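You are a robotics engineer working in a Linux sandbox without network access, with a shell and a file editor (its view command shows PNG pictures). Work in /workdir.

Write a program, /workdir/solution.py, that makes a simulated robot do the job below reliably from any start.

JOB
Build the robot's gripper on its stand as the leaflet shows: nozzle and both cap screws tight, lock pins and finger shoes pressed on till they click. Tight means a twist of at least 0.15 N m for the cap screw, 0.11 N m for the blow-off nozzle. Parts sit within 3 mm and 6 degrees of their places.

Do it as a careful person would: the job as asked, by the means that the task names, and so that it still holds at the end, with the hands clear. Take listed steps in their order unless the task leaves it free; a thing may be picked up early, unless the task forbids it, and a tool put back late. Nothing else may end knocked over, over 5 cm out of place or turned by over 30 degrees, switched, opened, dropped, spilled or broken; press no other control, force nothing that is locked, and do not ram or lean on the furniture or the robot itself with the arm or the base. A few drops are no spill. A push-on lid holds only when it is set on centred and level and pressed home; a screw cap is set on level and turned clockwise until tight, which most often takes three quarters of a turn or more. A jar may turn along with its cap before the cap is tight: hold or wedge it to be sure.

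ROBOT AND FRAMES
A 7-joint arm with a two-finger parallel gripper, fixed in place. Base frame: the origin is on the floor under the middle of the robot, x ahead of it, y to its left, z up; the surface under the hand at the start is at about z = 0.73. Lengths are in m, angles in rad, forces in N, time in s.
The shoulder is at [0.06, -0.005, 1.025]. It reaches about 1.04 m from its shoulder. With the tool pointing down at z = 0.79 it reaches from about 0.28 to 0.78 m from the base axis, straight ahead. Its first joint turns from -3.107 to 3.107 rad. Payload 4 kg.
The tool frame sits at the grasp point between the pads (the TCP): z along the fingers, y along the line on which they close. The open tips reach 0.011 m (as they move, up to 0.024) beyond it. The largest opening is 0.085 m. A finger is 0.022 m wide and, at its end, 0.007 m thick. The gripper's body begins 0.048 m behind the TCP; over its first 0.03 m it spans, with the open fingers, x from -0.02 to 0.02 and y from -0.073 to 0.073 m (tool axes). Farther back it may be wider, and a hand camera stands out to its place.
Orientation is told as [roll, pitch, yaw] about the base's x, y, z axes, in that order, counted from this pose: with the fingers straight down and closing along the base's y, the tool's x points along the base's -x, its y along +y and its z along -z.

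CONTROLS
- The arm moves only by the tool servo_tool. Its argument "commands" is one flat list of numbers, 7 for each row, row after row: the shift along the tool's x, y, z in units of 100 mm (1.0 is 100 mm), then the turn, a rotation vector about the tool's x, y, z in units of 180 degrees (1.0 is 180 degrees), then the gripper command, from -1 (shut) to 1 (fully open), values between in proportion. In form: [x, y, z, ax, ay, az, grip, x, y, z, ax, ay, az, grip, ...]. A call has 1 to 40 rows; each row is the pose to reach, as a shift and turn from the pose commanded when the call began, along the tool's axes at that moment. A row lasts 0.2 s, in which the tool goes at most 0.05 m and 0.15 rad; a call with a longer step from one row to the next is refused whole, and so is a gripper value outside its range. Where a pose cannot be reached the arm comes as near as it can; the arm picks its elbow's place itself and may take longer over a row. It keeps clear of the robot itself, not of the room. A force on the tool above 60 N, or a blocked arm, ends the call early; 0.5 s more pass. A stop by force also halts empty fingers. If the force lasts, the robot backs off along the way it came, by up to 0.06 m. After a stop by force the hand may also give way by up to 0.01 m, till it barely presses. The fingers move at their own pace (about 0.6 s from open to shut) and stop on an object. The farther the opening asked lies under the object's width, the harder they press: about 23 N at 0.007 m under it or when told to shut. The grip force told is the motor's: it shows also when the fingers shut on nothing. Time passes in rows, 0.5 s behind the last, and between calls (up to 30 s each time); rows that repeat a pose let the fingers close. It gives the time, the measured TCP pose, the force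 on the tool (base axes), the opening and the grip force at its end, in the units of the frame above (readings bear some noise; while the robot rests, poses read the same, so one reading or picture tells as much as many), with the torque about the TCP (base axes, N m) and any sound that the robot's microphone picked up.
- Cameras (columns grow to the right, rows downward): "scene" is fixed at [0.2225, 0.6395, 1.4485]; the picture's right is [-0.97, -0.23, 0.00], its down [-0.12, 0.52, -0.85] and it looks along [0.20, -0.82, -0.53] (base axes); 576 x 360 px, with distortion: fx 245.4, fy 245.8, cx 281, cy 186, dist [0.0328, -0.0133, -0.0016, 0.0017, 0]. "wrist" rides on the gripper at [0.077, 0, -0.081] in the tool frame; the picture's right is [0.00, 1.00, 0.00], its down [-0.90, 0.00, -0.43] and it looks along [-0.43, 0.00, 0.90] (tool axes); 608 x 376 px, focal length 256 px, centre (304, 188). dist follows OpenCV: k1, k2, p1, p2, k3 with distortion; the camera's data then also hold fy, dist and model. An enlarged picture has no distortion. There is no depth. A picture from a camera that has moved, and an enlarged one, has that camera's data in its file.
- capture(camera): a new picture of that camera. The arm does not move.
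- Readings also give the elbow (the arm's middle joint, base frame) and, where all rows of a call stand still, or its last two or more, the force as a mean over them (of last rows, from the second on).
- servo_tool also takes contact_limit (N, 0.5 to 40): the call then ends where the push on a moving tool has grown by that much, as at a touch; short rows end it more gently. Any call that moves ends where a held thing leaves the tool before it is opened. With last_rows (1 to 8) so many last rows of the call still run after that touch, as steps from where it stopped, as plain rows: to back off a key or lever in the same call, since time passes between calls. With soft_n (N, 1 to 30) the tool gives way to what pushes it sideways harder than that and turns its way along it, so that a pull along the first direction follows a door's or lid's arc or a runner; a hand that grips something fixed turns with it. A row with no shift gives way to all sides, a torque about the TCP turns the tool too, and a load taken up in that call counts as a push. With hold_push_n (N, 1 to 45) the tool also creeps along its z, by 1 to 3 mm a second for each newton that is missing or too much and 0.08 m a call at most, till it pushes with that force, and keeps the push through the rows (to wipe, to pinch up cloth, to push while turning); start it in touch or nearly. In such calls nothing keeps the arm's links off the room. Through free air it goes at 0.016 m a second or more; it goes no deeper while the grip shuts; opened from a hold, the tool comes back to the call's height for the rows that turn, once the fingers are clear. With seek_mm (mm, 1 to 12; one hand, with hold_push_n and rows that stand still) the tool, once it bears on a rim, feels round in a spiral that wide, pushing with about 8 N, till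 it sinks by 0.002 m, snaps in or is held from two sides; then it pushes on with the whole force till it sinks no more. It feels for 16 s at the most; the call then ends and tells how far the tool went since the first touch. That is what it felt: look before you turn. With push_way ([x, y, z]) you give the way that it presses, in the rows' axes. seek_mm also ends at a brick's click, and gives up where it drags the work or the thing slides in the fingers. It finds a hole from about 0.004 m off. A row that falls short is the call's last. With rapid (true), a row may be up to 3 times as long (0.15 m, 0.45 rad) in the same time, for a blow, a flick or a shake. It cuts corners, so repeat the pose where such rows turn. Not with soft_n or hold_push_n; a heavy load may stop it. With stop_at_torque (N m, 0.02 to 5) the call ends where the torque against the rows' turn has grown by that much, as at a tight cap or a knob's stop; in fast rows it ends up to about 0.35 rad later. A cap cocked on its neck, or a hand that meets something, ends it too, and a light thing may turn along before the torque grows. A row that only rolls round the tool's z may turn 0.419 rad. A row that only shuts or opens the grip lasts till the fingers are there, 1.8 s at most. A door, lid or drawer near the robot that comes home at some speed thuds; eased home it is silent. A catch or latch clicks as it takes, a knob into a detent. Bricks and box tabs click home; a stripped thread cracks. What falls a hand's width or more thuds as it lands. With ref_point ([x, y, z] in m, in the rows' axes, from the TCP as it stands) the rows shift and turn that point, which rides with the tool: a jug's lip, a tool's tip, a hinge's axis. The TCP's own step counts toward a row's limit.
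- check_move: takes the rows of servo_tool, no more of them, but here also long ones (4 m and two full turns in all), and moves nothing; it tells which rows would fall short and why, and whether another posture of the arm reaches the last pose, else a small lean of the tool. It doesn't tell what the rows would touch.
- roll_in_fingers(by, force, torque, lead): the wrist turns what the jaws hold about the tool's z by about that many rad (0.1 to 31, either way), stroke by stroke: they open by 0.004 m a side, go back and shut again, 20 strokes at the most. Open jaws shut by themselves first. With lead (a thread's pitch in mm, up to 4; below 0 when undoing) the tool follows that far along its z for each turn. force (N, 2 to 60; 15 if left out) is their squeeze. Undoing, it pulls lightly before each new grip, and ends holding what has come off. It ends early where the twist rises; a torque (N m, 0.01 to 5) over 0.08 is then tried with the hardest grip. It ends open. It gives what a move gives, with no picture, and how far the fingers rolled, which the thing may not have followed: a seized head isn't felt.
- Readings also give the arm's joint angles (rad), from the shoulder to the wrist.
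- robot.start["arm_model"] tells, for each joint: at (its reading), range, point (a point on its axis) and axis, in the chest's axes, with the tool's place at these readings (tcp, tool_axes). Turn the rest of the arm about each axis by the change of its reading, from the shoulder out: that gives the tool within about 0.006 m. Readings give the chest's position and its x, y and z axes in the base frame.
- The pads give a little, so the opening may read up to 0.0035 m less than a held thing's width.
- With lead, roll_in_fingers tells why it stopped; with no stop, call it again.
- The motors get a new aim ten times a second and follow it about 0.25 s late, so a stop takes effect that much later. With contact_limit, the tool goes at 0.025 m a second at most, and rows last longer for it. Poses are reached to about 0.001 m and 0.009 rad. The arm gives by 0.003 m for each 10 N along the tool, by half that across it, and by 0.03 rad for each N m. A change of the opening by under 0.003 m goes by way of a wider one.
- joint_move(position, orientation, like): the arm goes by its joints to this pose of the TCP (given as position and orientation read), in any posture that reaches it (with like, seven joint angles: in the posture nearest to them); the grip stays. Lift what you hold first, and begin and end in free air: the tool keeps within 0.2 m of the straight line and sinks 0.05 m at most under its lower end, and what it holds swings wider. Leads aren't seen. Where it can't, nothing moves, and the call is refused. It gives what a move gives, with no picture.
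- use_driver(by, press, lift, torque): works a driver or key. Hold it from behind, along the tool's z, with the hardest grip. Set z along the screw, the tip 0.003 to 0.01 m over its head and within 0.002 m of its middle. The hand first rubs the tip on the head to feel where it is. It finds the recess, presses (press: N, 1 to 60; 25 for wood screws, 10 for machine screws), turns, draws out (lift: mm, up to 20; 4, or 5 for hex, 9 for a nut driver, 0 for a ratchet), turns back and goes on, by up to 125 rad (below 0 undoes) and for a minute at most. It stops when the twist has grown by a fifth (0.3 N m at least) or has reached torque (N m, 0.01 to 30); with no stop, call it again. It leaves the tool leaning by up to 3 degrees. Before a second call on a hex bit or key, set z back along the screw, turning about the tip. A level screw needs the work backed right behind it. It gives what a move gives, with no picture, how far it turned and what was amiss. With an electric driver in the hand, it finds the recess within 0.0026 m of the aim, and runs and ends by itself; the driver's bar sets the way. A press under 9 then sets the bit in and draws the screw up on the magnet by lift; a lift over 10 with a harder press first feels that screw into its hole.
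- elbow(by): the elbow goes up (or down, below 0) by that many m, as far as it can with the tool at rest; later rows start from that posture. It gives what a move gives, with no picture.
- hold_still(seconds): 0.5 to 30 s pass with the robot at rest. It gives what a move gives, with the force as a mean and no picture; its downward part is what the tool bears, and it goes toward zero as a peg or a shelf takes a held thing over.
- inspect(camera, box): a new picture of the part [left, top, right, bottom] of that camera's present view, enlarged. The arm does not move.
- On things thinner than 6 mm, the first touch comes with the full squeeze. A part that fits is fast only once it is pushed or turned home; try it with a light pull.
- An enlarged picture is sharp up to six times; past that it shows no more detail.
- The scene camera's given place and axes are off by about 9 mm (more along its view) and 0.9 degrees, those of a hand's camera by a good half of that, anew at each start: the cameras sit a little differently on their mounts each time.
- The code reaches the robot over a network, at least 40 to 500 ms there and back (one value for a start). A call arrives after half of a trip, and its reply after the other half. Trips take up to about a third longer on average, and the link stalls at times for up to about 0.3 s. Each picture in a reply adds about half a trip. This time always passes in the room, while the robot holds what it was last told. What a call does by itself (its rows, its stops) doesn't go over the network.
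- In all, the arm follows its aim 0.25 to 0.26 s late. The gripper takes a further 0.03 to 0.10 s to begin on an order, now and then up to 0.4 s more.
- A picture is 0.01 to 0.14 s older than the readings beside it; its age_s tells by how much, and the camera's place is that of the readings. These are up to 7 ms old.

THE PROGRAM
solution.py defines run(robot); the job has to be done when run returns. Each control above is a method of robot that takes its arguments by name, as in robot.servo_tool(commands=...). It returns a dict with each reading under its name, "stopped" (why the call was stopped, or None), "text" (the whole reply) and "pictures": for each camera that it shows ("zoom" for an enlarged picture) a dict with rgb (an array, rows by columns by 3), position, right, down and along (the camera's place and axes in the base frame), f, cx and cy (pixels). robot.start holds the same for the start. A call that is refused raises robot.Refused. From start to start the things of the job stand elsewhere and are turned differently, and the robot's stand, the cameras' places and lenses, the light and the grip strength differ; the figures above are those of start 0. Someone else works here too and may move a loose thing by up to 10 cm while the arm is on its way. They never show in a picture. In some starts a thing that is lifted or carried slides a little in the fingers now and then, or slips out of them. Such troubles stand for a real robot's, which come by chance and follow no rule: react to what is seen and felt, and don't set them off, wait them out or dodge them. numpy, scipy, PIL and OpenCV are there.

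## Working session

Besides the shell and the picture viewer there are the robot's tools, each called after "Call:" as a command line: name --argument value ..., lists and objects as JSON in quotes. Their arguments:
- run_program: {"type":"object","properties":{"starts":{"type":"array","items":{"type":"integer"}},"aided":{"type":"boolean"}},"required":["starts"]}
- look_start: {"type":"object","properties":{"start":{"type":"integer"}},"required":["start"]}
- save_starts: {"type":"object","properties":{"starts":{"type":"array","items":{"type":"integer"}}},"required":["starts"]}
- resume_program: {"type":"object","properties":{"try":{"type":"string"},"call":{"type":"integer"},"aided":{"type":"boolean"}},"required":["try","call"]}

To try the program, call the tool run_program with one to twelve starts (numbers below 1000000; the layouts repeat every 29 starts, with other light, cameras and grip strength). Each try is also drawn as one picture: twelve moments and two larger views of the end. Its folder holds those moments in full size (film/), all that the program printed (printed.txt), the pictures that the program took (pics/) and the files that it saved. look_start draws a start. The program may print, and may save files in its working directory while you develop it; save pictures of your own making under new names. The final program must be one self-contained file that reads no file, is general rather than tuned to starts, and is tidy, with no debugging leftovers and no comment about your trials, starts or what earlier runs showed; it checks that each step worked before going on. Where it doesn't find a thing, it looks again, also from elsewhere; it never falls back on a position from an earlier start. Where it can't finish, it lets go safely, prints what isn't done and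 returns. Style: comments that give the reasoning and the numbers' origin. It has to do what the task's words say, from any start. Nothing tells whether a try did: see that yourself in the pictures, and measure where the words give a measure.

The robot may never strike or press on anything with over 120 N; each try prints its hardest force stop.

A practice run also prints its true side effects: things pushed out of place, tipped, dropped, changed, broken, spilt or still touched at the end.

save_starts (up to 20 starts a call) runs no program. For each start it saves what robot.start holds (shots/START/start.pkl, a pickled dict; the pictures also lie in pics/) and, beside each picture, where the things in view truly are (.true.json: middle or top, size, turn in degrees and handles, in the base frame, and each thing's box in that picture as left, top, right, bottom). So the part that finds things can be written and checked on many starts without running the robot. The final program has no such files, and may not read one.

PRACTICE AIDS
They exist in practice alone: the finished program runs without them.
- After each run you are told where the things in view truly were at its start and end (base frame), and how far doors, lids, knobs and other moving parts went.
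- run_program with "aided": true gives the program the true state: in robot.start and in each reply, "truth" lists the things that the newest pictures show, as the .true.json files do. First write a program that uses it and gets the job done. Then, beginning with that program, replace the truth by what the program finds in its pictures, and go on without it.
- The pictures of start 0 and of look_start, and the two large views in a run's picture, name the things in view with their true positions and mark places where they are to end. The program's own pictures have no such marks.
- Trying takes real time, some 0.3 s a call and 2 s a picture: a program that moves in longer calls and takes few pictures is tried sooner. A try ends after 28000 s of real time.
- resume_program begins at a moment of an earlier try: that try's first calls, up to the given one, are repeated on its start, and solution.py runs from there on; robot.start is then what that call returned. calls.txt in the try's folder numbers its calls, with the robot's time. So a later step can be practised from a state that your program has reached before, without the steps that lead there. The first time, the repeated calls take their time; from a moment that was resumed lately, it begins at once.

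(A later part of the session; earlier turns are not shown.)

```bash
cd /workdir && ls runs/032_start207 runs/032_start207/pics | head -40 && cat src/d_vision.py
```

```text
runs/032_start207:
calls.txt
film
film.png
pics
printed.txt
solution.py

runs/032_start207/pics:
000_scene.json
000_scene.png
000_wrist.json
000_wrist.png
004_wrist.json
004_wrist.png
007_wrist.json
007_wrist.png
010_wrist.json
010_wrist.png
013_wrist.json
013_wrist.png
018_wrist.json
018_wrist.png
020_wrist.json
020_wrist.png
024_wrist.json
024_wrist.png
027_wrist.json
027_wrist.png
032_wrist.json
032_wrist.png
034_wrist.json
034_wrist.png
039_wrist.json
039_wrist.png
044_wrist.json
044_wrist.png
050_wrist.json
050_wrist.png
052_wrist.json
# ---------------------------------------------------------------- seeing

# A colour is (a, b, light): the logs of red / green, blue / green and the brightness. Pictures are
# first scaled till the bench mat has its usual RGB, which cancels the camera's cast and exposure.
# Then grey has a = b = 0 and the mat has light = 0.
MAT_RGB = np.array([92, 112, 91], np.float32)
# Per material: two ends of the line of its hues, its range of light and its usual light.
LOOKS = np.array([
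    (-0.21, -0.23, -0.15, -0.15, -0.9, 0.2, 0.0),     # MAT
    (-0.09, -0.03, -0.03, 0.02, -0.6, 0.2, -0.1),     # SLATE
    (0.03, -0.16, 0.02, -0.05, -0.3, 0.9, 0.5),       # CREAM
    (0.03, -0.14, 0.00, 0.00, -0.9, 0.9, 0.5),        # PAPER
    (-0.04, -0.03, 0.02, 0.05, -4.0, -0.3, -0.8),     # BLACK
    (-0.03, -0.03, 0.02, 0.02, 0.3, 2.0, 0.6),        # BRIGHT
    (-0.17, -0.17, 0.00, 0.02, -1.6, 0.6, -0.5),      # MIRROR
    (-0.17, -0.17, 0.00, 0.02, -1.6, 0.3, -0.45),     # DIM
    (0.04, -0.13, 0.00, 0.00, -0.6, 0.7, -0.1),       # SHEEN
    (-0.17, -0.17, 0.00, 0.02, -4.0, 0.0, -0.9),      # HOLE
    (-0.19, 0.20, -0.60, 0.55, -1.2, 0.4, 0.0),       # BLUE
    (0.25, -0.09, 1.25, -0.22, -1.2, 0.4, 0.0),       # RED
    (0.30, -0.27, 0.72, -0.90, -0.9, 0.5, 0.0),       # ORANGE
    (0.08, -0.40, 0.18, -1.50, -0.9, 0.7, 0.0),       # YELLOW
    (0.10, -0.30, 0.33, -1.30, -0.9, 0.7, 0.0),       # BRASS
    (-0.42, -0.34, -1.10, -0.64, -1.0, 0.4, 0.0)])    # GREEN


def misfit(colours, material):
    """From 0 (looks like the material) to 1 (not at all); material may differ pixel by pixel."""
    look = LOOKS[material]
    start, line = look[..., :2], look[..., 2:4] - look[..., :2]
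    hue, light = colours[..., :2], colours[..., 2]
    along = np.clip(((hue - start) * line).sum(-1) / (line ** 2).sum(-1), 0, 1)
    nearest = start + along[..., None] * line
    leeway = 0.05 + 0.14 * np.linalg.norm(nearest, axis=-1) + 0.12 * np.maximum(-light - 0.5, 0)
    off = ((hue - nearest) ** 2).sum(-1) / leeway ** 2
    off += ((light - np.clip(light, look[..., 4], look[..., 5])) / 0.22) ** 2
    floor = np.where((material >= MIRROR) & (material <= HOLE), 0.25, 0.0)      # these fit too much
    return floor + (1 - floor) * (1 - np.exp(-off))


def tones(colours):
    """Colours with the saturation squashed, so that a thing's lit and shaded sides read alike."""
    hue = colours[..., :2]
    return np.concatenate([hue / np.sqrt((hue ** 2).sum(-1, keepdims=True) + 0.09), 0.7 * colours[..., 2:]], -1)


def contrasts():
    """For each two materials the step in tones to be expected between them; zero where none is sure."""
    usual = tones(np.c_[(LOOKS[:, :2] + LOOKS[:, 2:4]) / 2, LOOKS[:, 6]])
    table = np.zeros((HAND + 1, HAND + 1, 3))
    for a, b in itertools.permutations(range(len(LOOKS)), 2):
        step = usual[a] - usual[b]
        if HOLE in (a, b):
            step = step * (0, 0, 1) * (not {a, b} & {MAT, BLACK, *VAGUE})
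        elif max(a, b) >= BLUE:
            step = step * (1, 1, BLACK in (a, b))
        elif MIRROR in (a, b):
            step = step * (BRIGHT in (a, b))
        elif {a, b} == {SHEEN, MAT}:
            step = step * (1, 1, 0)
        elif DIM in (a, b):
            step = step * (0, 0, 1) * (not {a, b} & {SLATE, BLACK})
        table[a, b] = step * (np.linalg.norm(step) > 0.25)
    return table


CONTRAST = contrasts()


class Camera:
    """What all wrist pictures share: the errors of the mount and of the height, and the colour of the mat."""

    MOUNT = frame((0, 1, 0), (-0.4303, 0, 0.9027), (76.9, 0, -81.5))

    def __init__(self, rgb):
        self.error, self.rise = np.eye(4), 0.0
        pixels = rgb[::4, ::4].reshape(-1, 3).astype(np.float32)
        green = (pixels[:, 1] > 1.07 * pixels[:, 0]) & (pixels[:, 1] > 1.11 * pixels[:, 2])
        self.gain = MAT_RGB / np.median(pixels[green if green.any() else ~green], axis=0)


class View:
    """One picture of the wrist camera."""

    def __init__(self, picture, camera, opening):
        self.rgb, self.f, self.camera = picture["rgb"], picture["f"], camera
        self.centre = np.array([picture["cx"], picture["cy"]]) - 0.5
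        self.size = np.array(self.rgb.shape[1::-1])
        self.given = frame(picture["right"], picture["along"], np.array(picture["position"]) * 1000)
        tool = shift(z=camera.rise) @ self.given @ inv(camera.MOUNT)
        self.hand = Thing(hand_shape(round(opening), round(opening)), tool)
        self.exposure = 0.0
        sample = self.colour_of(self.rgb[::6, ::6])
        mat = np.linalg.norm(sample[..., :2] - self.colour_of(MAT_RGB / camera.gain)[:2], axis=-1) < 0.05
        if mat.mean() > 0.25:
            self.exposure = float(np.clip(np.percentile(sample[mat, 2], 60), -0.3, 0.3))

    @property
    def pose(self):
        return shift(z=self.camera.rise) @ self.given @ self.camera.error

    def colour_of(self, rgb):
        scaled = np.minimum(rgb * self.camera.gain, 255 * self.camera.gain.min())       # burnt-out white stays white
        red, green, blue = np.moveaxis(np.log(scaled + 8), -1, 0)                       # 8 calms the grain in black
        light = (red + green + blue) / 3 - np.log(MAT_RGB + 8).mean() - self.exposure
        return np.stack([red - green, blue - green, light], -1)

    def colours(self, pixels, blur=1):
        rgb = cv2.blur(self.rgb, (blur, blur)) if blur > 1 else self.rgb
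        return self.colour_of(cv2.remap(rgb, pixels.astype(np.float32), None, cv2.INTER_LINEAR,
                                        borderMode=cv2.BORDER_REPLICATE))

    def pixels(self, points):
        local = carry(inv(self.pose), points)
        return self.centre + self.f * local[..., :2] / np.maximum(local[..., 2:], 1.0)

    def rays(self, pixels):
        flat = (np.asarray(pixels, float) - self.centre) / self.f
        return unit(np.concatenate([flat, np.ones_like(flat[..., :1])], -1)) @ self.pose[:3, :3].T

    def within(self, pixels, margin=0.0):
        return ((pixels >= margin) & (pixels <= self.size - 1 - margin)).all(-1)

    def grain(self, point):
        """The size of a pixel at the point."""
        return max(carry(inv(self.pose), point)[2], 1.0) / self.f

    def shows(self, thing):
        """Whether a good part of the thing is in the picture."""
        return bool(self.within(self.pixels(thing.middle), -0.3 * thing.shape.radius / self.grain(thing.middle)))


class Outline:
    """The edges of a thing that should be seen in a view, and the search for them."""

    def __init__(self, thing, view, others):
        self.thing, self.view, self.grain = thing, view, view.grain(thing.middle)
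        eye, scene = view.pose[:3, 3], [thing, view.hand, *others]
        flanks = thing.shape.flanks(carry(inv(thing.pose), eye))
        points, ways = (np.vstack(pair) for pair in zip(thing.shape.edges, flanks))
        world = carry(thing.pose, points)
        pixels, far = view.pixels(world), np.linalg.norm(world - eye, axis=1)
        along = view.pixels(carry(thing.pose, points + ways)) - pixels
        keep = view.within(pixels, 3) & (np.linalg.norm(along, axis=1) * self.grain > 0.15)
        keep[keep] = cast(scene, eye, unit(world[keep] - eye))[0] > far[keep] - 0.4
        points, pixels, far, normals = points[keep], pixels[keep], far[keep], unit(along[keep])[:, ::-1] * (1, -1)
        aside = normals * max(1.5, 0.7 / self.grain)
        length, material, owner = (x.reshape(2, -1) for x in
                                   cast(scene, eye, view.rays(np.vstack([pixels + aside, pixels - aside]))))
        steps = CONTRAST[material[0], material[1]]
        keep = steps.any(1) & (owner == 0).any(0) & ((owner == 0) | (length > far - 3)).all(0)
        self.points, self.normals, self.steps = points[keep], normals[keep], steps[keep]
        self.pair = (material.min(0) * HAND + material.max(0))[keep]
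        self.outward = np.sign(material[0] - material[1])[keep]

    def search(self, reach):
        """How far (mm) along its normal each edge is found, and how strong it is (1: as expected)."""
        stride = max(1.0, reach / self.grain / 8)
        offsets = np.arange(-2 - (n := max(2, round(reach / self.grain / stride))), n + 3) * stride
        pixels = self.view.pixels(carry(self.thing.pose, self.points))
        profile = tones(self.view.colours(pixels[:, None] + self.normals[:, None] * offsets[:, None]))
        signal = (profile * self.steps[:, None]).sum(2) / (self.steps ** 2).sum(1)[:, None]
        rise = (signal[:, 4:] + 2 * signal[:, 3:-1] - 2 * signal[:, 1:-3] - signal[:, :-4]) / 3
        offsets, each = offsets[2:-2], np.arange(len(rise))
        peaks = np.where((rise[:, 1:-1] >= rise[:, 2:]) & (rise[:, 1:-1] >= rise[:, :-2]), rise[:, 1:-1], 0)
        best = 1 + (np.minimum(peaks, 0.8) * np.exp(-(offsets[1:-1] / offsets[-1]) ** 2)).argmax(1)
        before, top, after = (rise[each, best + k] for k in (-1, 0, 1))
        fine = np.clip((after - before) / np.maximum(2 * (2 * top - after - before), 1e-6), -0.5, 0.5)
        return (offsets[best] + fine * stride) * self.grain, peaks[each, best - 1]

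    def agreement(self):
        """The share of the edges that is found where it should be."""
        leeway = max(0.6, 1.2 * self.grain)
        offset, strength = self.search(2 * leeway)
        return float(np.mean(np.clip(strength / 0.35, 0, 1) * np.exp(-0.5 * (offset / leeway) ** 2)))


def fit(thing, views, others, reach, leeway=(20, 20, 0.2, 0.002, 0.002, 1), calibrate=False):
    """Moves the thing till its edges lie on those in the views; returns the share that does.

    reach (mm) is how far off it may be. leeway tells how freely it shifts along and turns about
    the base's axes; the default is that of a thing at rest on a known surface. With calibrate, the error
    of the camera's mount is found as well.
    """
    spread = np.r_[leeway, (6, 6, 6, 0.012, 0.012, 0.012) if calibrate else ()]
    moved, outlines = np.zeros(len(spread)), []
    for round_, reach in enumerate(np.geomspace(max(reach, 1.0), 0.8, 3 + int(2 * np.log(max(reach, 1.0))))):
        if round_ % 2 == 0:
            outlines = [o for o in (Outline(thing, v, others) for v in views if v.shows(thing)) if len(o.points) > 5]
        if not outlines:
            return 0.0
        # Blur and bevels move all edges between two materials alike; each such pair gets its own unknown.
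        pairs = np.unique(np.concatenate([o.pair for o in outlines]))
        rows, errors, weights, scales = [], [], [], []
        for o in outlines:
            offset, strength = o.search(reach)
            world, C = carry(thing.pose, o.points), o.view.pose
            local = carry(inv(C), world)
            normal = np.c_[o.normals, -(o.normals * local[:, :2]).sum(1) / local[:, 2]]
            normal *= o.view.f * o.grain / local[:, 2:]
            way = normal @ C[:3, :3].T
            mount = [-normal, np.cross(normal, local)] if calibrate else []
            rows.append(np.hstack([way, np.cross(world - thing.middle, way), *mount,
                                   (o.pair[:, None] == pairs) * o.outward[:, None]]))
            errors.append(offset)
            sigma = max(0.15, 0.6 * o.grain)
            weights.append(np.clip(strength / 0.5, 0, 1) ** 2 * min(1, 30 / len(offset)) / sigma ** 2)
            scales.append(np.full(len(offset), max(reach / 3, sigma)))
        J, error, weight, scale = np.vstack(rows), *map(np.concatenate, (errors, weights, scales))
        prior = np.r_[spread, np.full(len(pairs), 0.25)] ** -2
        step = np.zeros(J.shape[1])
        for widen in (3, 1.5, 1, 1):
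            w = weight / (1 + ((error - J @ step) / scale / widen) ** 2) ** 2
            step = np.linalg.solve(J.T @ (J * w[:, None]) + np.diag(prior),
                                   J.T @ (w * error) - prior * np.r_[moved, np.zeros(len(pairs))])
        moved += step[:len(moved)]
        twist, axis = step[3:6], thing.pose[:3, 2]
        twist -= axis * (twist @ axis) * thing.shape.spins
        thing.pose = shift(*step[:3]) @ pivot(thing.middle, twist) @ thing.pose
        if calibrate:
            camera = views[0].camera
            camera.error = camera.error @ shift(*step[6:9]) @ turn(*step[9:12])
    return float(np.average([o.agreement() for o in outlines], weights=[len(o.points) for o in outlines]))


class Patch:
    """A coarse cut-out of a view round a point, to try how well a shape would explain it."""

    def __init__(self, view, point, shape, others, span=0.0):
        self.eye, self.shape = view.pose[:3, 3], shape
        grain = max(shape.radius / 16, view.grain(point))
        self.half, self.slack = int(shape.radius / grain) + 3, int(span / grain)
        steps = np.arange(-self.half - self.slack, self.half + self.slack + 1) * grain
        across = frame(view.pose[:3, 0], point - self.eye, point)
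        points = carry(across, np.dstack([*np.meshgrid(steps, steps), np.zeros((len(steps),) * 2)]))
        self.rays, pixels = unit(points - self.eye), view.pixels(points)
        colours = view.colours(pixels, int(grain / view.grain(point)) | 1)
        self.length, material, _ = (x.reshape(pixels.shape[:2]) for x in
                                    cast([view.hand, *others], self.eye, self.rays.reshape(-1, 3)))
        self.seen = view.within(pixels) & (material != HAND)
        self.unexplained = misfit(colours, np.where(self.seen, material, MAT)) * self.seen
        materials = {*shape.solids[:, 7].astype(int), *shape.marks[:, 4].astype(int)}
        materials = materials - {STEEL} | {BRIGHT, *VAGUE} if STEEL in materials else materials
        self.gains = {m: np.maximum(self.unexplained - misfit(colours, m), 0 if m in VAGUE else -1) * self.seen
                      for m in materials}

    def match(self, pose):
        """The pose shifted level to where it explains most, and how much that is (1: all of the shape)."""
        thing, size = Thing(self.shape, pose), 2 * self.half + 1
        window = np.s_[self.slack:self.slack + size, self.slack:self.slack + size]
        length, material, _ = (x.reshape(size, size) for x in cast([thing], self.eye, self.rays[window].reshape(-1, 3)))
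        inside = np.isfinite(length) & ((length < self.length[window]) | (self.slack > 0))
        # What is left unexplained right beside the shape speaks against it.
        border = cv2.dilate(inside.astype(np.uint8), np.ones((5, 5), np.uint8)) > inside
        layers = [(gain, inside & (material == m)) for m, gain in self.gains.items()]
        score = sum(cv2.matchTemplate(image.astype(np.float32), mask.astype(np.float32), cv2.TM_CCORR)
                    for image, mask in layers + [(-0.4 * self.unexplained, border)])
        row, column = np.unravel_index(score.argmax(), score.shape)
        ray = self.rays[row + self.half, column + self.half]
        middle = self.eye + ray * (thing.middle[2] - self.eye[2]) / ray[2]
        telling = inside & self.seen[window] & ~np.isin(material, VAGUE)
        return shift(*middle - thing.middle) @ pose, score.max(), int(telling.sum())


def explains(thing, views, others):
    """How much better the views are understood with the thing than without: 1 is as much as can be."""
    gain = area = 0.0
    for view in views:
        _, score, pixels = Patch(view, thing.middle, thing.shape, others).match(thing.pose)
        gain, area = gain + score, area + pixels
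    return gain / max(area, 20)


def belief(thing, views, others, reach, **options):
    """Fits the thing and tells how surely it is there, by its edges and by its colours.

    Where the robot has put a part itself, the edges count for more: steel may have the colour of what is under it.
    """
    edges = fit(thing, views, others, reach, **options)
    colours = explains(thing, [v for v in views if v.shows(thing)], others) / 0.4
    return edges * float(np.clip(colours, 0.7 * thing.placed, 1))


def blobs(view, material, things, smallest, largest):
    """Rays to the middles of the stains of a material that the things do not account for."""
    rgb = cv2.resize(view.rgb, None, fx=0.5, fy=0.5, interpolation=cv2.INTER_AREA)
    colours = view.colour_of(rgb)
    wrong = misfit(colours, material)
    rows, columns = np.nonzero(wrong < 0.5)
    expected = cast([view.hand, *things], view.pose[:3, 3], view.rays(2 * np.c_[columns, rows] + 0.5))[1]
    better = misfit(colours[rows, columns], np.minimum(expected, GREEN)) - wrong[rows, columns] > 0.35
    mask = np.zeros(wrong.shape, np.uint8)
    mask[rows, columns] = better & (expected != HAND) & (expected != PAPER)
    mask = cv2.morphologyEx(mask, cv2.MORPH_OPEN, np.ones((2, 2), np.uint8))
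    _, _, stats, centres = cv2.connectedComponentsWithStats(cv2.dilate(mask, np.ones((3, 3), np.uint8)))
    found = []
    for (left, top, width, height, area), centre in zip(stats[1:], centres[1:]):
        ray = view.rays(2 * centre + 0.5)
        if ray[2] < -0.4:
            area = area * (2 * view.grain(view.pose[:3, 3] + ray * (BENCH - view.pose[2, 3]) / ray[2])) ** 2
            cut = min(left, top) == 0 or left + width == mask.shape[1] or top + height == mask.shape[0]
            if smallest < area < largest:
                found.append((ray, area, cut))
    return found


SURE, LIKELY = 0.5, 0.2         # beliefs: true finds mostly score over 0.6, look-alikes under 0.3
LYING, LYING_KEY, UPSIDE_DOWN = turn(y=PI / 2), turn(x=1.515), turn(x=PI)
# Per shape: the material that gives it away, the middle and area of that material's stain, and
# the ways in which it can lie besides standing.
SIGNS = {
    STAND: (BRIGHT, (0, 0, 40), 5000, []),
    TRAY: (CREAM, (0, 0, 28), 28000, []),
    HOLDER: (CREAM, (0, 0, 30), 2400, []),
    KEY: (GREEN, (0, 0, 116), 1500, [LYING_KEY, turn(x=1.25), turn(x=1.88), UPSIDE_DOWN]),   # the middle two: propped
    PLATE: (BLUE, (16, 0, 10), 10000, []),
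    BODY: (BLACK, (0, -10, 35), 2500, [turn(x=-PI / 2)]),
    FINGER: (BRIGHT, (0, 0, 20), 600, [turn(x=PI / 2), turn(x=-PI / 2), turn(y=-PI / 2), turn(y=2.1)]),
    NOZZLE: (BRASS, (0, 0, 45), 600, [LYING]),
    SHOE: (ORANGE, (0, 0, 10), 450, [LYING, turn(x=PI / 2)]),
    SENSOR: (YELLOW, (0, 0, 32), 250, [turn(y=1.62), UPSIDE_DOWN]),
    PIN: (RED, (0, 0, 27), 270, [LYING, UPSIDE_DOWN]),
    SCREW: (BLACK, (0, 0, 20), 150, [turn(y=1.39), UPSIDE_DOWN]),
    DOWEL: (BRIGHT, (0, 0, 25), 100, [LYING])}


def at_rest(shape, rest):
    """The pose of the shape, turned like this, on a surface at height 0."""
    return shift(z=-carry(rest, shape.skin)[:, 2].min()) @ rest


def supported(thing, things):
    """The pose of a loose thing shifted up or down till it rests on the bench, on a flat top or in its own hole.

    In any other hole, whose depth is not known, it stays where it is.
    """
    lowest, floor = thing.skin()[:, 2].min(), BENCH
    standing = thing.pose[2, 2] > 0.6
    above = np.r_[(thing.pose[:3, 3] if standing else thing.middle)[:2], thing.middle[2] + 10]
    for below in (t for t in things if t.shape in (STAND, TRAY, PLATE, HOLDER)):
        (length,), (material,), _ = cast([below], above, -UP[None])
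        floor = max(floor, above[2] - length)
        if below.shape is TRAY and thing.shape.name in TRAY_HOLES and standing:
            holes, radius, depth = TRAY_HOLES[thing.shape.name]
            if np.linalg.norm(carry(inv(below.pose), above)[:2] - holes, axis=1).min() < radius:
                return shift(z=BENCH + 28 - depth - lowest) @ thing.pose
        if below.shape is HOLDER and thing.shape is KEY and standing and np.isfinite(length):
            return shift(z=BENCH + 34 - KEY_DEPTH - lowest) @ thing.pose
        if material == HOLE and standing and lowest < floor:
            return thing.pose
    return shift(z=floor - lowest) @ thing.pose


def impossible(thing, things):
    """Whether a pose has the thing sunk into what it should rest on, or a rod aslant with nothing to prop it."""
    skin = thing.skin()
    room = np.min([skin[:, 2] - BENCH, *(t.distance(skin) for t in things)], axis=0)
    if thing.shape.spins and 0.4 < abs(thing.pose[2, 2]) < 0.9:
        touching = np.float32(skin[room < 2, :2])
        return not len(touching) or cv2.pointPolygonTest(cv2.convexHull(touching), thing.middle[:2].tolist(), True) < -3
    return (supported(thing, things) - thing.pose)[2, 3] > 4 and room.min() < -3


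def guesses(shape, view, ray, things, propped):
    """Poses that would put a stain of the shape on this ray, the likeliest first. A rod may be propped on an edge."""
    _, stain, _, rests = SIGNS[shape]
    rests = rests + [turn(y=PI / 4), turn(y=3 * PI / 4)] * (propped and shape.spins)
    eye, starts = view.pose[:3, 3], []
    for rest in [at_rest(shape, rest) for rest in (np.eye(4), *rests)]:
        lowered, heights = eye - carry(rest, stain)[2] * UP, [BENCH]
        for floor in (t for t in things if t.shape in (STAND, TRAY, PLATE, HOLDER)):
            length = cast([floor], lowered, ray[None])[0][0]
            heights += [lowered[2] + ray[2] * length] if np.isfinite(length) else []
            if floor.shape is TRAY and shape.name in TRAY_HOLES and rest[2, 2] > 0.9:
                if floor.distance(eye + ray[None] * (BENCH + 28 - lowered[2]) / ray[2])[0] < 25:
                    heights.append(BENCH + 28 - TRAY_HOLES[shape.name][2])
        starts += [shift(z=height) @ rest for height in heights]
    ranked = []
    for start in starts:
        point = eye + ray * (carry(start, shape.middle)[2] - eye[2]) / ray[2]
        off_middle = np.linalg.norm((carry(start, stain) - carry(start, shape.middle))[:2])
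        patch = Patch(view, point, shape, things, span=max(8, 0.6 * shape.radius, 1.25 * off_middle))
        yaws = [0] if shape.spins and abs(start[2, 2]) > 0.9 else np.arange(0, 2 * PI, PI / 12)
        poses = [turn(z=yaw) @ start for yaw in yaws]
        matches = [patch.match(shift(*point - carry(pose, shape.middle)) @ pose)[:2] for pose in poses]
        ranked += sorted(matches, key=lambda match: -match[1])[:2 if rests else 4]
    best = max(score for _, score in ranked)
    ranked.sort(key=lambda match: -match[1] * (1.5 if match[0][2, 2] > 0.9 else 1))
    return [pose for pose, score in ranked[:12 if propped else 6] if score > 0.45 * best > 0]


def best_views(thing, views, count=4):
    return sorted((v for v in views if v.within(v.pixels(thing.middle), 8)), key=lambda v: v.grain(thing.middle))[:count]


def search(shape, views, things, wanted, allowed=lambda point: True, propped=False):
    """Likely things of this shape that the views show besides the known ones, the surest first."""
    material, _, area, _ = SIGNS[shape]
    seeds = [(cut, -min(size, area) * ray[2] ** 2, view, ray) for view in views
             for ray, size, cut in blobs(view, material, things, area / 5, area * 5)]
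    found, tried = [], []
    for _, _, view, ray in sorted(seeds, key=lambda seed: seed[:2]):
        sure = [thing for thing in found if thing.belief > SURE]
        if len(sure) >= wanted or len(tried) >= 24:
            break
        eye = view.pose[:3, 3]
        spot = eye + ray * (BENCH + shape.middle[2] - eye[2]) / ray[2]
        if (not allowed(spot) or sum(np.linalg.norm(spot - old) < shape.radius for old in tried) > 1
                or any(np.linalg.norm(np.cross(t.middle - eye, ray)) < 0.8 * shape.radius for t in sure)):
            continue
        tried.append(spot)
        for pose in guesses(shape, view, ray, things + sure, propped):
            thing, tilt = Thing(shape, pose), 0.1 if propped and abs(pose[2, :3]).max() < 0.9 else 0.002
            thing.belief = belief(thing, best_views(thing, views), things + sure, 3 + shape.radius / 8,
                                  leeway=(20, 20, 4, tilt, tilt, 1)) * (1.0 if thing.upright else 0.75)
            rivals = [f for f in found if np.linalg.norm(f.middle - thing.middle) < 0.9 * shape.radius]
            if thing.belief > max([LIKELY] + [rival.belief for rival in rivals]) and not impossible(thing, things):
                found = [f for f in found if f not in rivals] + [thing]
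    return sorted(found, key=lambda f: -f.belief)


def find_leaflet(views, stand, things):
    """The leaflet, which leans back by 27 degrees somewhere behind the stand; views[0] is a wide one."""
    leaflet = Thing(LEAFLET, stand.pose @ shift(y=200) @ turn(x=-0.468))
    for span in (200, 60):
        patch = Patch(views[0], leaflet.middle, LEAFLET, things, span)
        leaflet.pose = max((patch.match(pivot(leaflet.middle, yaw * UP) @ leaflet.pose)
                            for yaw in np.linspace(-1, 1, 9) * span / 500), key=lambda match: match[1])[0]
    leaflet.belief = fit(leaflet, views, things, 25, leeway=(40, 40, 0.2, 0.002, 0.002, 1))
    return leaflet


def hollow(pose, view):
    """Whether the face at the foot of a shoe with this pose is darker in its middle than round its rim."""
    middle, rim = np.mgrid[-2:3, -6:7, 0:1].T[0], np.mgrid[-6:7:12, -9:10, 0:1].T[0]
    middle, rim = (view.colours(view.pixels(carry(pose, points))) @ (2 / 3, -1 / 3, 1) for points in (middle, rim))
    return np.median(rim) - np.percentile(middle, 25) > 0.12        # logs of red; a closed face gives about 0


def socket_heading(screw, view):
    """The way in which a flat of the screw's socket faces; round the socket's rim it is darkest at the flats."""
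    a = np.linspace(0, 2 * PI, 72, endpoint=False)
    rings = carry(screw.pose, (0, 0, 26)) + np.arange(2.7, 4.1, 0.15)[:, None, None] * np.c_[np.cos(a), np.sin(a), 0 * a]
    return np.angle(-(view.colours(view.pixels(rings))[..., 2] * np.exp(6j * a)).sum()) / 6


def find_tip(pose, view):
    """Where the tip of an upright key near this pose is seen against the tray, at the same height; or None.

    The shaft mirrors the tray and is only a little darker, but its edges are sharper than any shadow's.
    """
    def sharp(image):
        return cv2.GaussianBlur(image, (0, 0), 0.4 / grain) - cv2.GaussianBlur(image, (0, 0), 0.15 / grain)

    def bar(low):
        a = (np.arange(6) + 0.5) * PI / 3
        corners = carry(pose, [(3.46 * np.cos(b), 3.46 * np.sin(b), z) for b in a for z in (low, 40)])
        hull = cv2.convexHull(np.int32(16 * (view.pixels(corners) - view.pixels(pose[:3, 3]) + half)))
        return sharp(cv2.fillConvexPoly(np.zeros((2 * half + 1,) * 2, np.float32), hull, 1.0, shift=4))

    grain = view.grain(pose[:3, 3])
    half = int(5.5 / grain)
    pattern = bar(-40) / 2 - bar(0)         # the sides count against a place where they go on past the tip
    colours = view.colour_of(view.rgb).astype(np.float32)
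    handle = cv2.blur(np.float32(colours[..., 0] < -0.3), (half // 3,) * 2) > 0.02
    edges = np.clip(sharp(colours[..., 2]), -0.03, 0.03) * ~handle
    scores = cv2.matchTemplate(edges, pattern, cv2.TM_CCOEFF_NORMED)
    eye, rays = view.pose[:3, 3], view.rays(np.indices(scores.shape)[::-1].reshape(2, -1).T + half)
    tips = eye + rays * (pose[2, 3] - eye[2]) / rays[:, 2:]
    scores = scores.ravel() * (abs((tips - pose[:3, 3]) @ view.hand.pose[:3, 1]) < 3.5)     # the pads allow no more
    return tips[scores.argmax()] if scores.max() > 0.3 else None        # a true tip scores over 0.4
```

View /workdir/runs/032_start207/film.png

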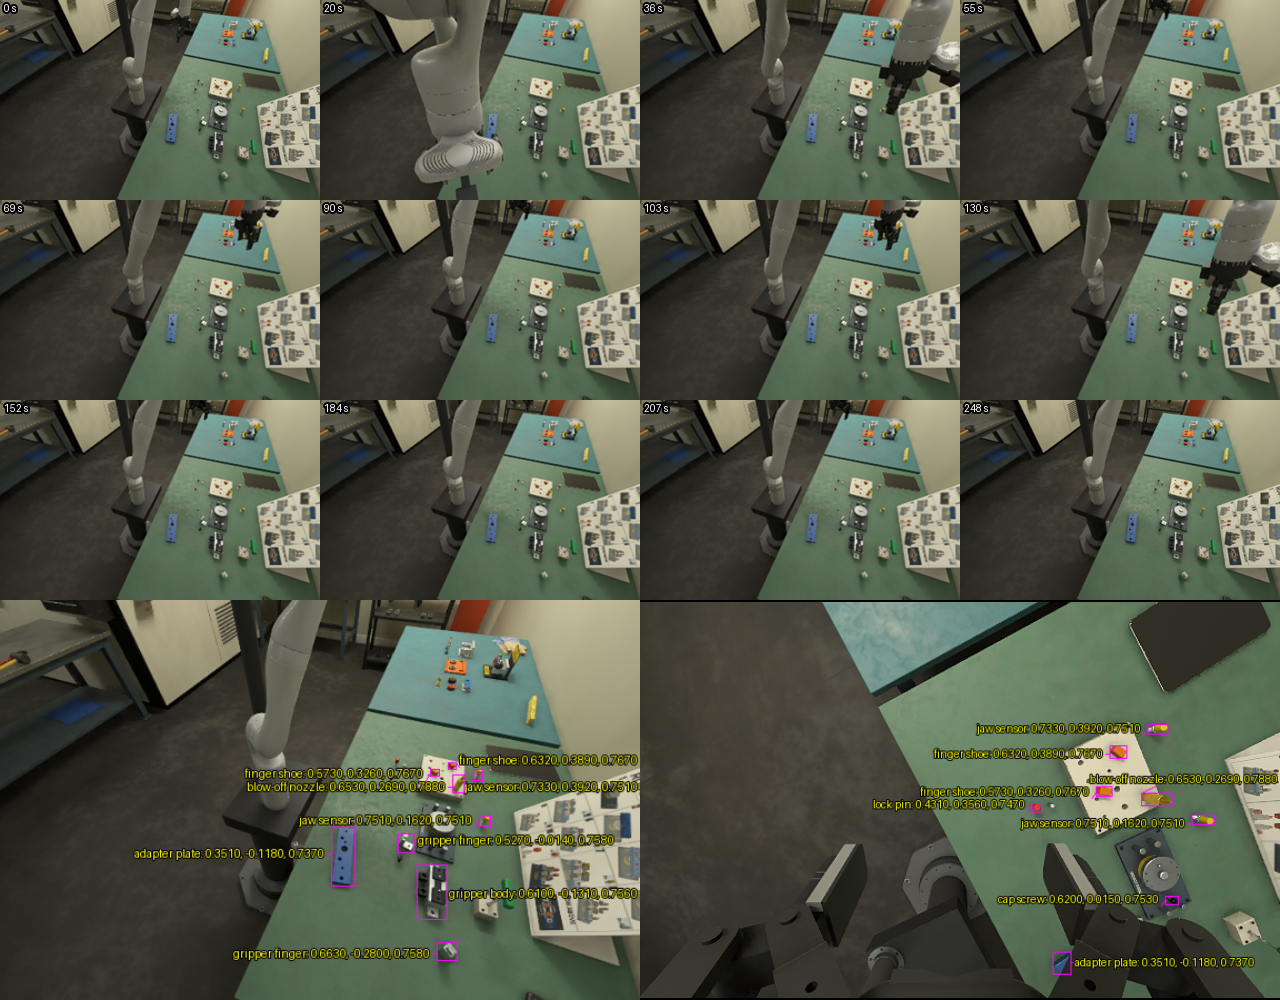

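```bash
cd /workdir && cat src/g_job.py
```

```text
# ---------------------------------------------------------------- the job

# The leaflet's parts in their order: the shape, what it sits on, its pose on that, and how far it slides in.
SIDES = {"left": -1, "right": 1}
STEPS = {"plate": (PLATE, "stand", shift(z=40), 10),
         **{f"{side} dowel": (DOWEL, "plate", shift(38 * s, -11, 4), 10) for side, s in SIDES.items()},
         "body": (BODY, "plate", shift(z=14), 16),
         **{f"{side} screw": (SCREW, "body", shift(66 * s, 0, -3), 11) for side, s in SIDES.items()},
         "nozzle": (NOZZLE, "plate", shift(97.5, 0, 9), 5),
         **{f"{side} sensor": (SENSOR, "body", shift(24 * s, -33, 10), 16) for side, s in SIDES.items()},
         **{f"{side} finger": (FINGER, "body", turn(z=PI * (s < 0)) @ shift(33, 0, 46), 7) for side, s in SIDES.items()},
         **{f"{side} pin": (PIN, f"{side} finger", shift(9, 0, -6), 18) for side in SIDES},
         **{f"{side} shoe": (SHOE, f"{side} finger", shift(-13, 0, 44), 12) for side in SIDES}}
LEAD = 1.25 / (2 * PI)      # an M8 screw sinks so many mm for each rad, 7 mm in all
BACKLASH = 0.07             # the key turns so far to either side in the socket
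# The key's tip gets this far under a screw's top: in the socket, in its chamfer if the flats don't match, on its rim.
IN_SOCKET, IN_CHAMFER, ON_RIM = 4.1, 1.1, -1.1
# The chamfer leads the tip in from 1.1 mm off; these are the places to try round the likeliest one.
TRIALS = [np.zeros(3)] * 2 + [radius * np.array([np.cos(a), np.sin(a), 0]) for radius, count in ((1.4, 6), (2.8, 12))
                              for a in np.arange(count) * 2 * PI / count]


class Job(Hands):
    def __init__(self, robot):
        super().__init__(robot)
        self.parts = {}         # by the names of the steps
        self.tight = set()      # the names of the screws that are

    def work(self):
        """The steps in their order, as (what, action)."""
        steps = [("finding the things", self.explore), ("clearing the stand", self.clear)]
        for name in STEPS:
            steps.append((f"mounting the {name}", functools.partial(self.mount, name)))
            if name == "right screw":
                steps += [("tightening the screws", self.tighten_screws), ("putting the key back", self.put_back)]
            if name == "nozzle":
                steps.append(("tightening the nozzle", self.tighten_nozzle))
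        return steps

    def build(self):
        steps = self.work()
        for index, (what, action) in enumerate(steps):
            for _ in range(8):
                try:
                    if self.lost:
                        self.find_again(self.lost)
                    action()
                    break
                except (Trouble, self.robot.Refused) as trouble:
                    print(f"Trouble with {what}: {trouble}.")
                    self.free_hand()
            else:
                print("Not done: " + ", ".join(what for what, _ in steps[index:]) + ".")
                break
        self.arm.move(shift(z=40) @ self.arm.aim, contact_limit=10)

    def clear(self):
        """Parks the parts that lie on the plate, or where the gripper will hem them in."""
        built = {"stand": self.stand}
        for name, (shape, base, pose, _) in STEPS.items():
            built[name] = Thing(shape, built[base].pose @ pose)
        gripper = list(built.values())[1:]
        for part in sorted((t for t in self.loose if t.shape is not PLATE), key=lambda t: -t.pose[2, 3]):
            lifted = [Thing(PLATE, shift(z=z) @ t.pose) for t in self.loose if t.shape is PLATE for z in (8, 22)]
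            column = [Thing(part.shape, shift(z=z) @ part.pose) for z in (15, 40, 65)]
            if (clearance(Thing(part.shape, shift(z=4) @ part.pose), lifted, 1) < 0.5
                    or min(clearance(t, gripper, 12) for t in column) < 11):
                station, grip = self.fetch(part)
                self.lower(station, grip)
                self.release(station, grip)

    def next_part(self, shape):
        parts = [t for t in self.loose if t.shape is shape] or [self.find(shape)]
        part = max(parts, key=lambda t: t.belief + t.upright)
        self.loose = [t for t in self.loose if t is not part]
        return part

    def sits(self, part):
        """Looks whether a part sits where it was put, and notes how it has used its play."""
        pose, views = part.pose, []
        # The job allows 3 mm and 6 degrees, of which some is left for the error of the look.
        # A screw that is not yet turned in may lean farther.
        slack = 1.8 if part.shape is SCREW else 1.0
        for side in (0, 1):
            seen = Thing(part.shape, pose, placed=True)
            views += self.close_views(part, side)
            self.measure(seen, views, self.others(part))
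            offset = np.linalg.norm((seen.middle - part.middle) * (1, 1, 0.8))
            angle = angle_between(seen.pose[:3, 2], UP) if part.shape.spins else gap(seen.pose, pose)[1]
            if seen.belief > 0.3 and offset < 2.5 * slack and angle < 0.09 * slack:
                upright = frame(seen.pose[:3, 0], UP, (*seen.middle[:2], pose[2, 3]))
                part.pose = upright @ shift(*-part.shape.middle[:2])
                return True
        return False

    def mount(self, name):
        shape, below, pose, depth = STEPS[name]
        base = self.parts.get(below, self.stand)
        if name not in self.parts:
            self.parts[name] = self.next_part(shape)
        elif base is not self.stand and not self.sits(base):
            # What went wrong has moved the part below too. It can be set anew while nothing else is on it.
            if not any(STEPS[other][1] == below for other in self.parts if other != name):
                self.mount(below)
        part, pose = self.parts[name], base.pose @ pose
        snaps, grips = shape in (PIN, SHOE), usual_grips(shape)
        # A push from a leaning hand would tip the part, which only a thin one in a loose hole forgives.
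        allowed = grips.steep if shape.spins and not snaps else grips.straight
        station, grip = self.fetch(part, lambda things: Station(shape, pose, depth, things, allowed))
        clicks = self.arm.clicks
        self.lower(station, grip)
        if snaps and self.arm.clicks == clicks:
            self.arm.press(-UP, 22, 10)         # more would push the part through the fingers
        self.release(station, grip)
        part.pose = station.choice(grip)[0]
        if snaps and self.arm.clicks == clicks and self.tap(part, 40) > 1.2 and self.arm.clicks == clicks:
            raise Trouble(f"the {shape.name} does not click")
        if not (snaps and self.arm.clicks > clicks or self.sits(part)):
            raise Trouble(f"the {shape.name} is not seen at its place")

    def tighten_screws(self):
        names = [f"{side} screw" for side in SIDES if f"{side} screw" not in self.tight]
        for name in names:
            screw, seat = self.parts[name], self.seat(name)
            screw.pose = shift(*seat[:2], screw.pose[2, 3])
            screw.pose = shift(z=self.tap(screw, 4)) @ screw.pose
            if not -2.5 < screw.pose[2, 3] + 26 - seat[2] < 9.5:
                self.mount(name)
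                raise Trouble(f"the {name} did not stand in its thread")
            views = self.close_views(screw)
            self.measure(screw, views, self.others(screw), rise=0.05)
            if screw.belief < 0.3:
                raise Trouble(f"the {name} is not seen")
            yaw = socket_heading(screw, views[0])
            screw.pose = frame((np.cos(yaw), np.sin(yaw), 0), screw.pose[:3, 2], screw.pose[:3, 3])
        # The hand may lean a little, in the way that has the camera look down along the key; so it swings farthest, too.
        grips, above = usual_grips(KEY), shift(*self.seat(names[0]) + 8 * UP)
        allowed = grips.steep & (grips.poses[:, 2, 0] > -0.01)
        self.fetch(self.key, lambda things: Station(KEY, above, 0, things, allowed, spins=12))
        self.sight_tip()
        for name in names:
            self.drive(self.parts[name], self.seat(name))
            self.tight.add(name)

    def seat(self, name):
        """Where the middle of a screw's top is when it is tight."""
        return carry(self.parts["body"].pose @ STEPS[name][2], (0, 0, 26 - 7))

    def key_at(self, point, yaw, rise=0.0):
        """The tool's pose that has the key upright, with its tip so far above the point."""
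        return shift(*point + rise * UP) @ turn(z=yaw) @ inv(self.held.pose)

    def key_tip(self):
        return (self.arm.pose @ self.held.pose)[:3, 3]

    def key_yaw(self, near):
        return near + (heading(self.arm.pose @ self.held.pose) - near + PI) % (2 * PI) - PI

    def turn_key(self, centre, a, b, step, **options):
        """Turns the key from yaw a to b along the thread, with its tip at centre at yaw 0; gives the yaw reached."""
        arm = self.arm
        poses = [self.key_at(centre, yaw, yaw * LEAD) for yaw in np.linspace(a, b, 2 + int(abs(a - b) / step))]
        arm.follow(straight(arm.aim, poses[1]) + poses[2:], **options)
        self.feel()
        return self.key_yaw((a + b) / 2)

    def key_range(self, point):
        """The first and the last yaw of a stroke at this point: five sixths of a turn and a little, if the arm can."""
        yaws = np.arange(0, 4 * PI, 0.02)
        within = np.isfinite(strain(np.array([self.key_at(point, yaw, 5) for yaw in yaws])))
        arc = max((yaws[list(run)] for fine, run in itertools.groupby(range(len(yaws)), within.__getitem__) if fine),
                  key=len, default=[0])
        if arc[-1] - arc[0] < 2:
            raise Trouble("the arm cannot swing the key")
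        return min(arc[-1] - 0.03, arc[0] + 5.26), arc[0] - 0.12

    def sight_screw(self, screw, yaw):
        """Holds the key over a screw and looks where its top is now; driving shifts the plate in its play."""
        self.go(self.key_at(carry(screw.pose, (0, 0, 26)), yaw, 35))
        view, seen = self.shoot(carry(screw.pose, SCREW.corners), 8), Thing(SCREW, screw.pose)
        others = [Thing(KEY, view.hand.pose @ self.held.pose), *self.others(screw)]
        if fit(seen, [view], others, 5, (5, 5, 0.05, 0.002, 0.002, 1)) > 0.4:
            screw.pose = shift(*(seen.pose - screw.pose)[:2, 3]) @ screw.pose
        return carry(screw.pose, (0, 0, 26))

    def feel_rim(self, top, yaw):
        """A screw's top with its height put right by a touch on the rim; poking round may have turned it down."""
        arm, rim = self.arm, top + 5 * self.parts["body"].pose[:3, 1]
        arm.move(self.key_at(rim, yaw, 6), step=6, rest=1, contact_limit=4)
        arm.move(self.key_at(rim, yaw, -5), step=1.2, contact_limit=4)
        self.feel()
        height = self.key_tip()[2] + ON_RIM
        arm.move(shift(z=6) @ arm.aim)
        return np.r_[top[:2], height]

    def drive(self, screw, seat):
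        """Turns a screw tight in strokes round the key, which need not lie along the tool's axis.

        All strokes begin at about the same yaw, so the place where the key last went in is the best aim.
        """
        arm, (first, last) = self.arm, self.key_range(seat)
        start = first - (first - heading(screw.pose)) % (PI / 3)
        top = seen = self.sight_screw(screw, start)
        for _ in range(40):
            if np.linalg.norm((top - seen)[:2]) > 3.5 or not self.enter(top, start, TRIALS[:8]):
                self.sight_tip()
                if carry(self.held.pose, HOLDS[KEY][0])[2] > tip_reach(72) - 5:
                    raise Trouble("the key has slid to the finger tips")
                top = seen = self.feel_rim(self.sight_screw(screw, start), start)
                if not self.enter(top, start, TRIALS):
                    raise Trouble("the key does not go into the screw")
            tip, entered = self.key_tip(), self.key_yaw(start)
            socket, tight = self.stroke(tip - entered * LEAD * UP, entered, last)
            top = np.r_[tip[:2], (top[2] + tip[2] + IN_SOCKET) / 2 - (entered - socket) * LEAD]
            screw.pose = shift(*seen[:2], top[2] - 26)
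            poses = [self.key_at(top, socket, rise) for rise in (-2, 1, 4, 7, 7, 7)]
            if tight:
                arm.follow(poses + [self.key_at(top, socket, rise) for rise in (15, 25)])
                if top[2] > seat[2] + 2.5:
                    raise Trouble(f"the screw binds {top[2] - seat[2]:.0f} mm above its seat")
                return
            start = first - (first - socket) % (PI / 3)
            back = np.linspace(socket, start, 2 + int(abs(start - socket) / 0.145))[1:]
            arm.follow(poses + [self.key_at(top, yaw, 7) for yaw in back])
        raise Trouble("the screw does not come tight")

    def stroke(self, centre, yaw, last):
        """Turns the key in the socket and eases it off; gives the socket's yaw and whether the screw is tight."""
        arm, tight = self.arm, False
        # A fast stroke runs on after its stop, so that only feels for the seat. From there a slow one
        # goes on to 0.24 N m, which leaves a margin over the 0.15 asked for.
        yaw = self.turn_key(centre, yaw, last, 0.142, stop_at_torque=0.12)
        if "torque" in arm.stopped:
            eased = self.turn_key(centre, yaw, yaw + BACKLASH, 0.1)
            yaw = self.turn_key(centre, eased, max(yaw - 0.65, last - 0.3), 0.02, stop_at_torque=0.24)
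            tight = "torque" in arm.stopped
        return self.turn_key(centre, yaw, yaw + BACKLASH, 0.1), tight

    def enter(self, top, yaw, offsets):
        """Pokes round a screw's top till the key is in the socket; tells whether it is."""
        arm = self.arm

        def depth():
            return top[2] - self.key_tip()[2]

        for offset in offsets:
            arm.move(self.key_at(top + offset, yaw, 5), step=4, rest=1, contact_limit=4)
            touched = not arm.move(self.key_at(top + offset, yaw, -9), step=1.2, contact_limit=4)
            self.feel()
            if touched and (ON_RIM + IN_CHAMFER) / 2 < depth() < IN_SOCKET - 0.8:
                arm.press(-UP, 5, 4)
                if depth() < (IN_CHAMFER + IN_SOCKET) / 2:
                    # Within a sixth of a turn the flats match.
                    poses = [pivot(self.key_tip(), -angle * UP) @ arm.aim for angle in np.linspace(0.07, 1.12, 16)]
                    arm.press(-UP, 5, poses, stop_at_torque=0.12)
            reached = depth()
            if touched and (IN_CHAMFER + IN_SOCKET) / 2 < reached < IN_SOCKET + 2.5:
                return True
            arm.move(shift(z=7 + max(reached, 0)) @ arm.aim, step=4)
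            if reached < ON_RIM - 2:        # the key has slid down in the fingers
                break
        return False

    def put_back(self):
        def home(things, **options):
            return Station(KEY, self.key_home, KEY_DEPTH, things, **options)

        station, grip = self.held and home(self.things, grips=self.held.grips), 0
        if not (station and station.suits(grip)):
            if self.held:
                self.set_down()
            station, grip = self.fetch(self.key, home)
        self.lower(station, grip)
        self.release(station, grip)
        self.key.pose = self.key_home
        if not self.examine(self.key) or gap(self.key.pose, self.key_home)[0] > 8:
            raise Trouble("the key is not seen in its holder")
        self.review()

    def review(self):
        """Looks anew at the plate and the body, which twisting shifts in their play; what they carry goes along."""
        for name, part in self.parts.items():
            _, below, pose, _ = STEPS[name]
            pose = self.parts.get(below, self.stand).pose @ pose
            part.pose = shift(z=(part.pose - pose)[2, 3]) @ pose
            if part.shape in (PLATE, BODY):
                self.sits(part)

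    def tighten_nozzle(self):
        arm, nozzle = self.arm, self.parts["nozzle"]
        station = Station(NOZZLE, nozzle.pose, 0, self.others(nozzle), usual_grips(NOZZLE).centred)
        grip = best_grip(station)
        if self.reach(nozzle, station, grip) is None:
            raise Trouble("the fingers do not get round the nozzle")
        # 0.16 N m leaves a margin over the 0.11 asked for; the thread's pitch is 1.5 mm.
        for _ in range(4):
            arm.control("roll_in_fingers", by=31, force=15, torque=0.16, lead=1.5)
            if "rose to the torque" in arm.stopped:
                break
        else:
            raise Trouble(f"the nozzle did not come tight ({arm.stopped})")
        # All the twisting has turned the plate to the end of its play; the nozzle is a handle to centre it by.
        place = self.stand.pose @ STEPS["plate"][2] @ STEPS["nozzle"][2]
        arm.follow([arm.aim], 0)
        arm.move(shift(*(place - arm.pose)[:2, 3]) @ arm.aim, step=0.5, rest=2, contact_limit=8)
        self.let_go(station.choice(grip)[2])
        nozzle.pose = shift(z=self.parts["plate"].pose[2, 3] + 3 - nozzle.pose[2, 3]) @ nozzle.pose
        self.review()
        if not self.sits(nozzle):
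            raise Trouble("the nozzle is not seen at its place")


def run(robot):
    Job(robot).build()
```

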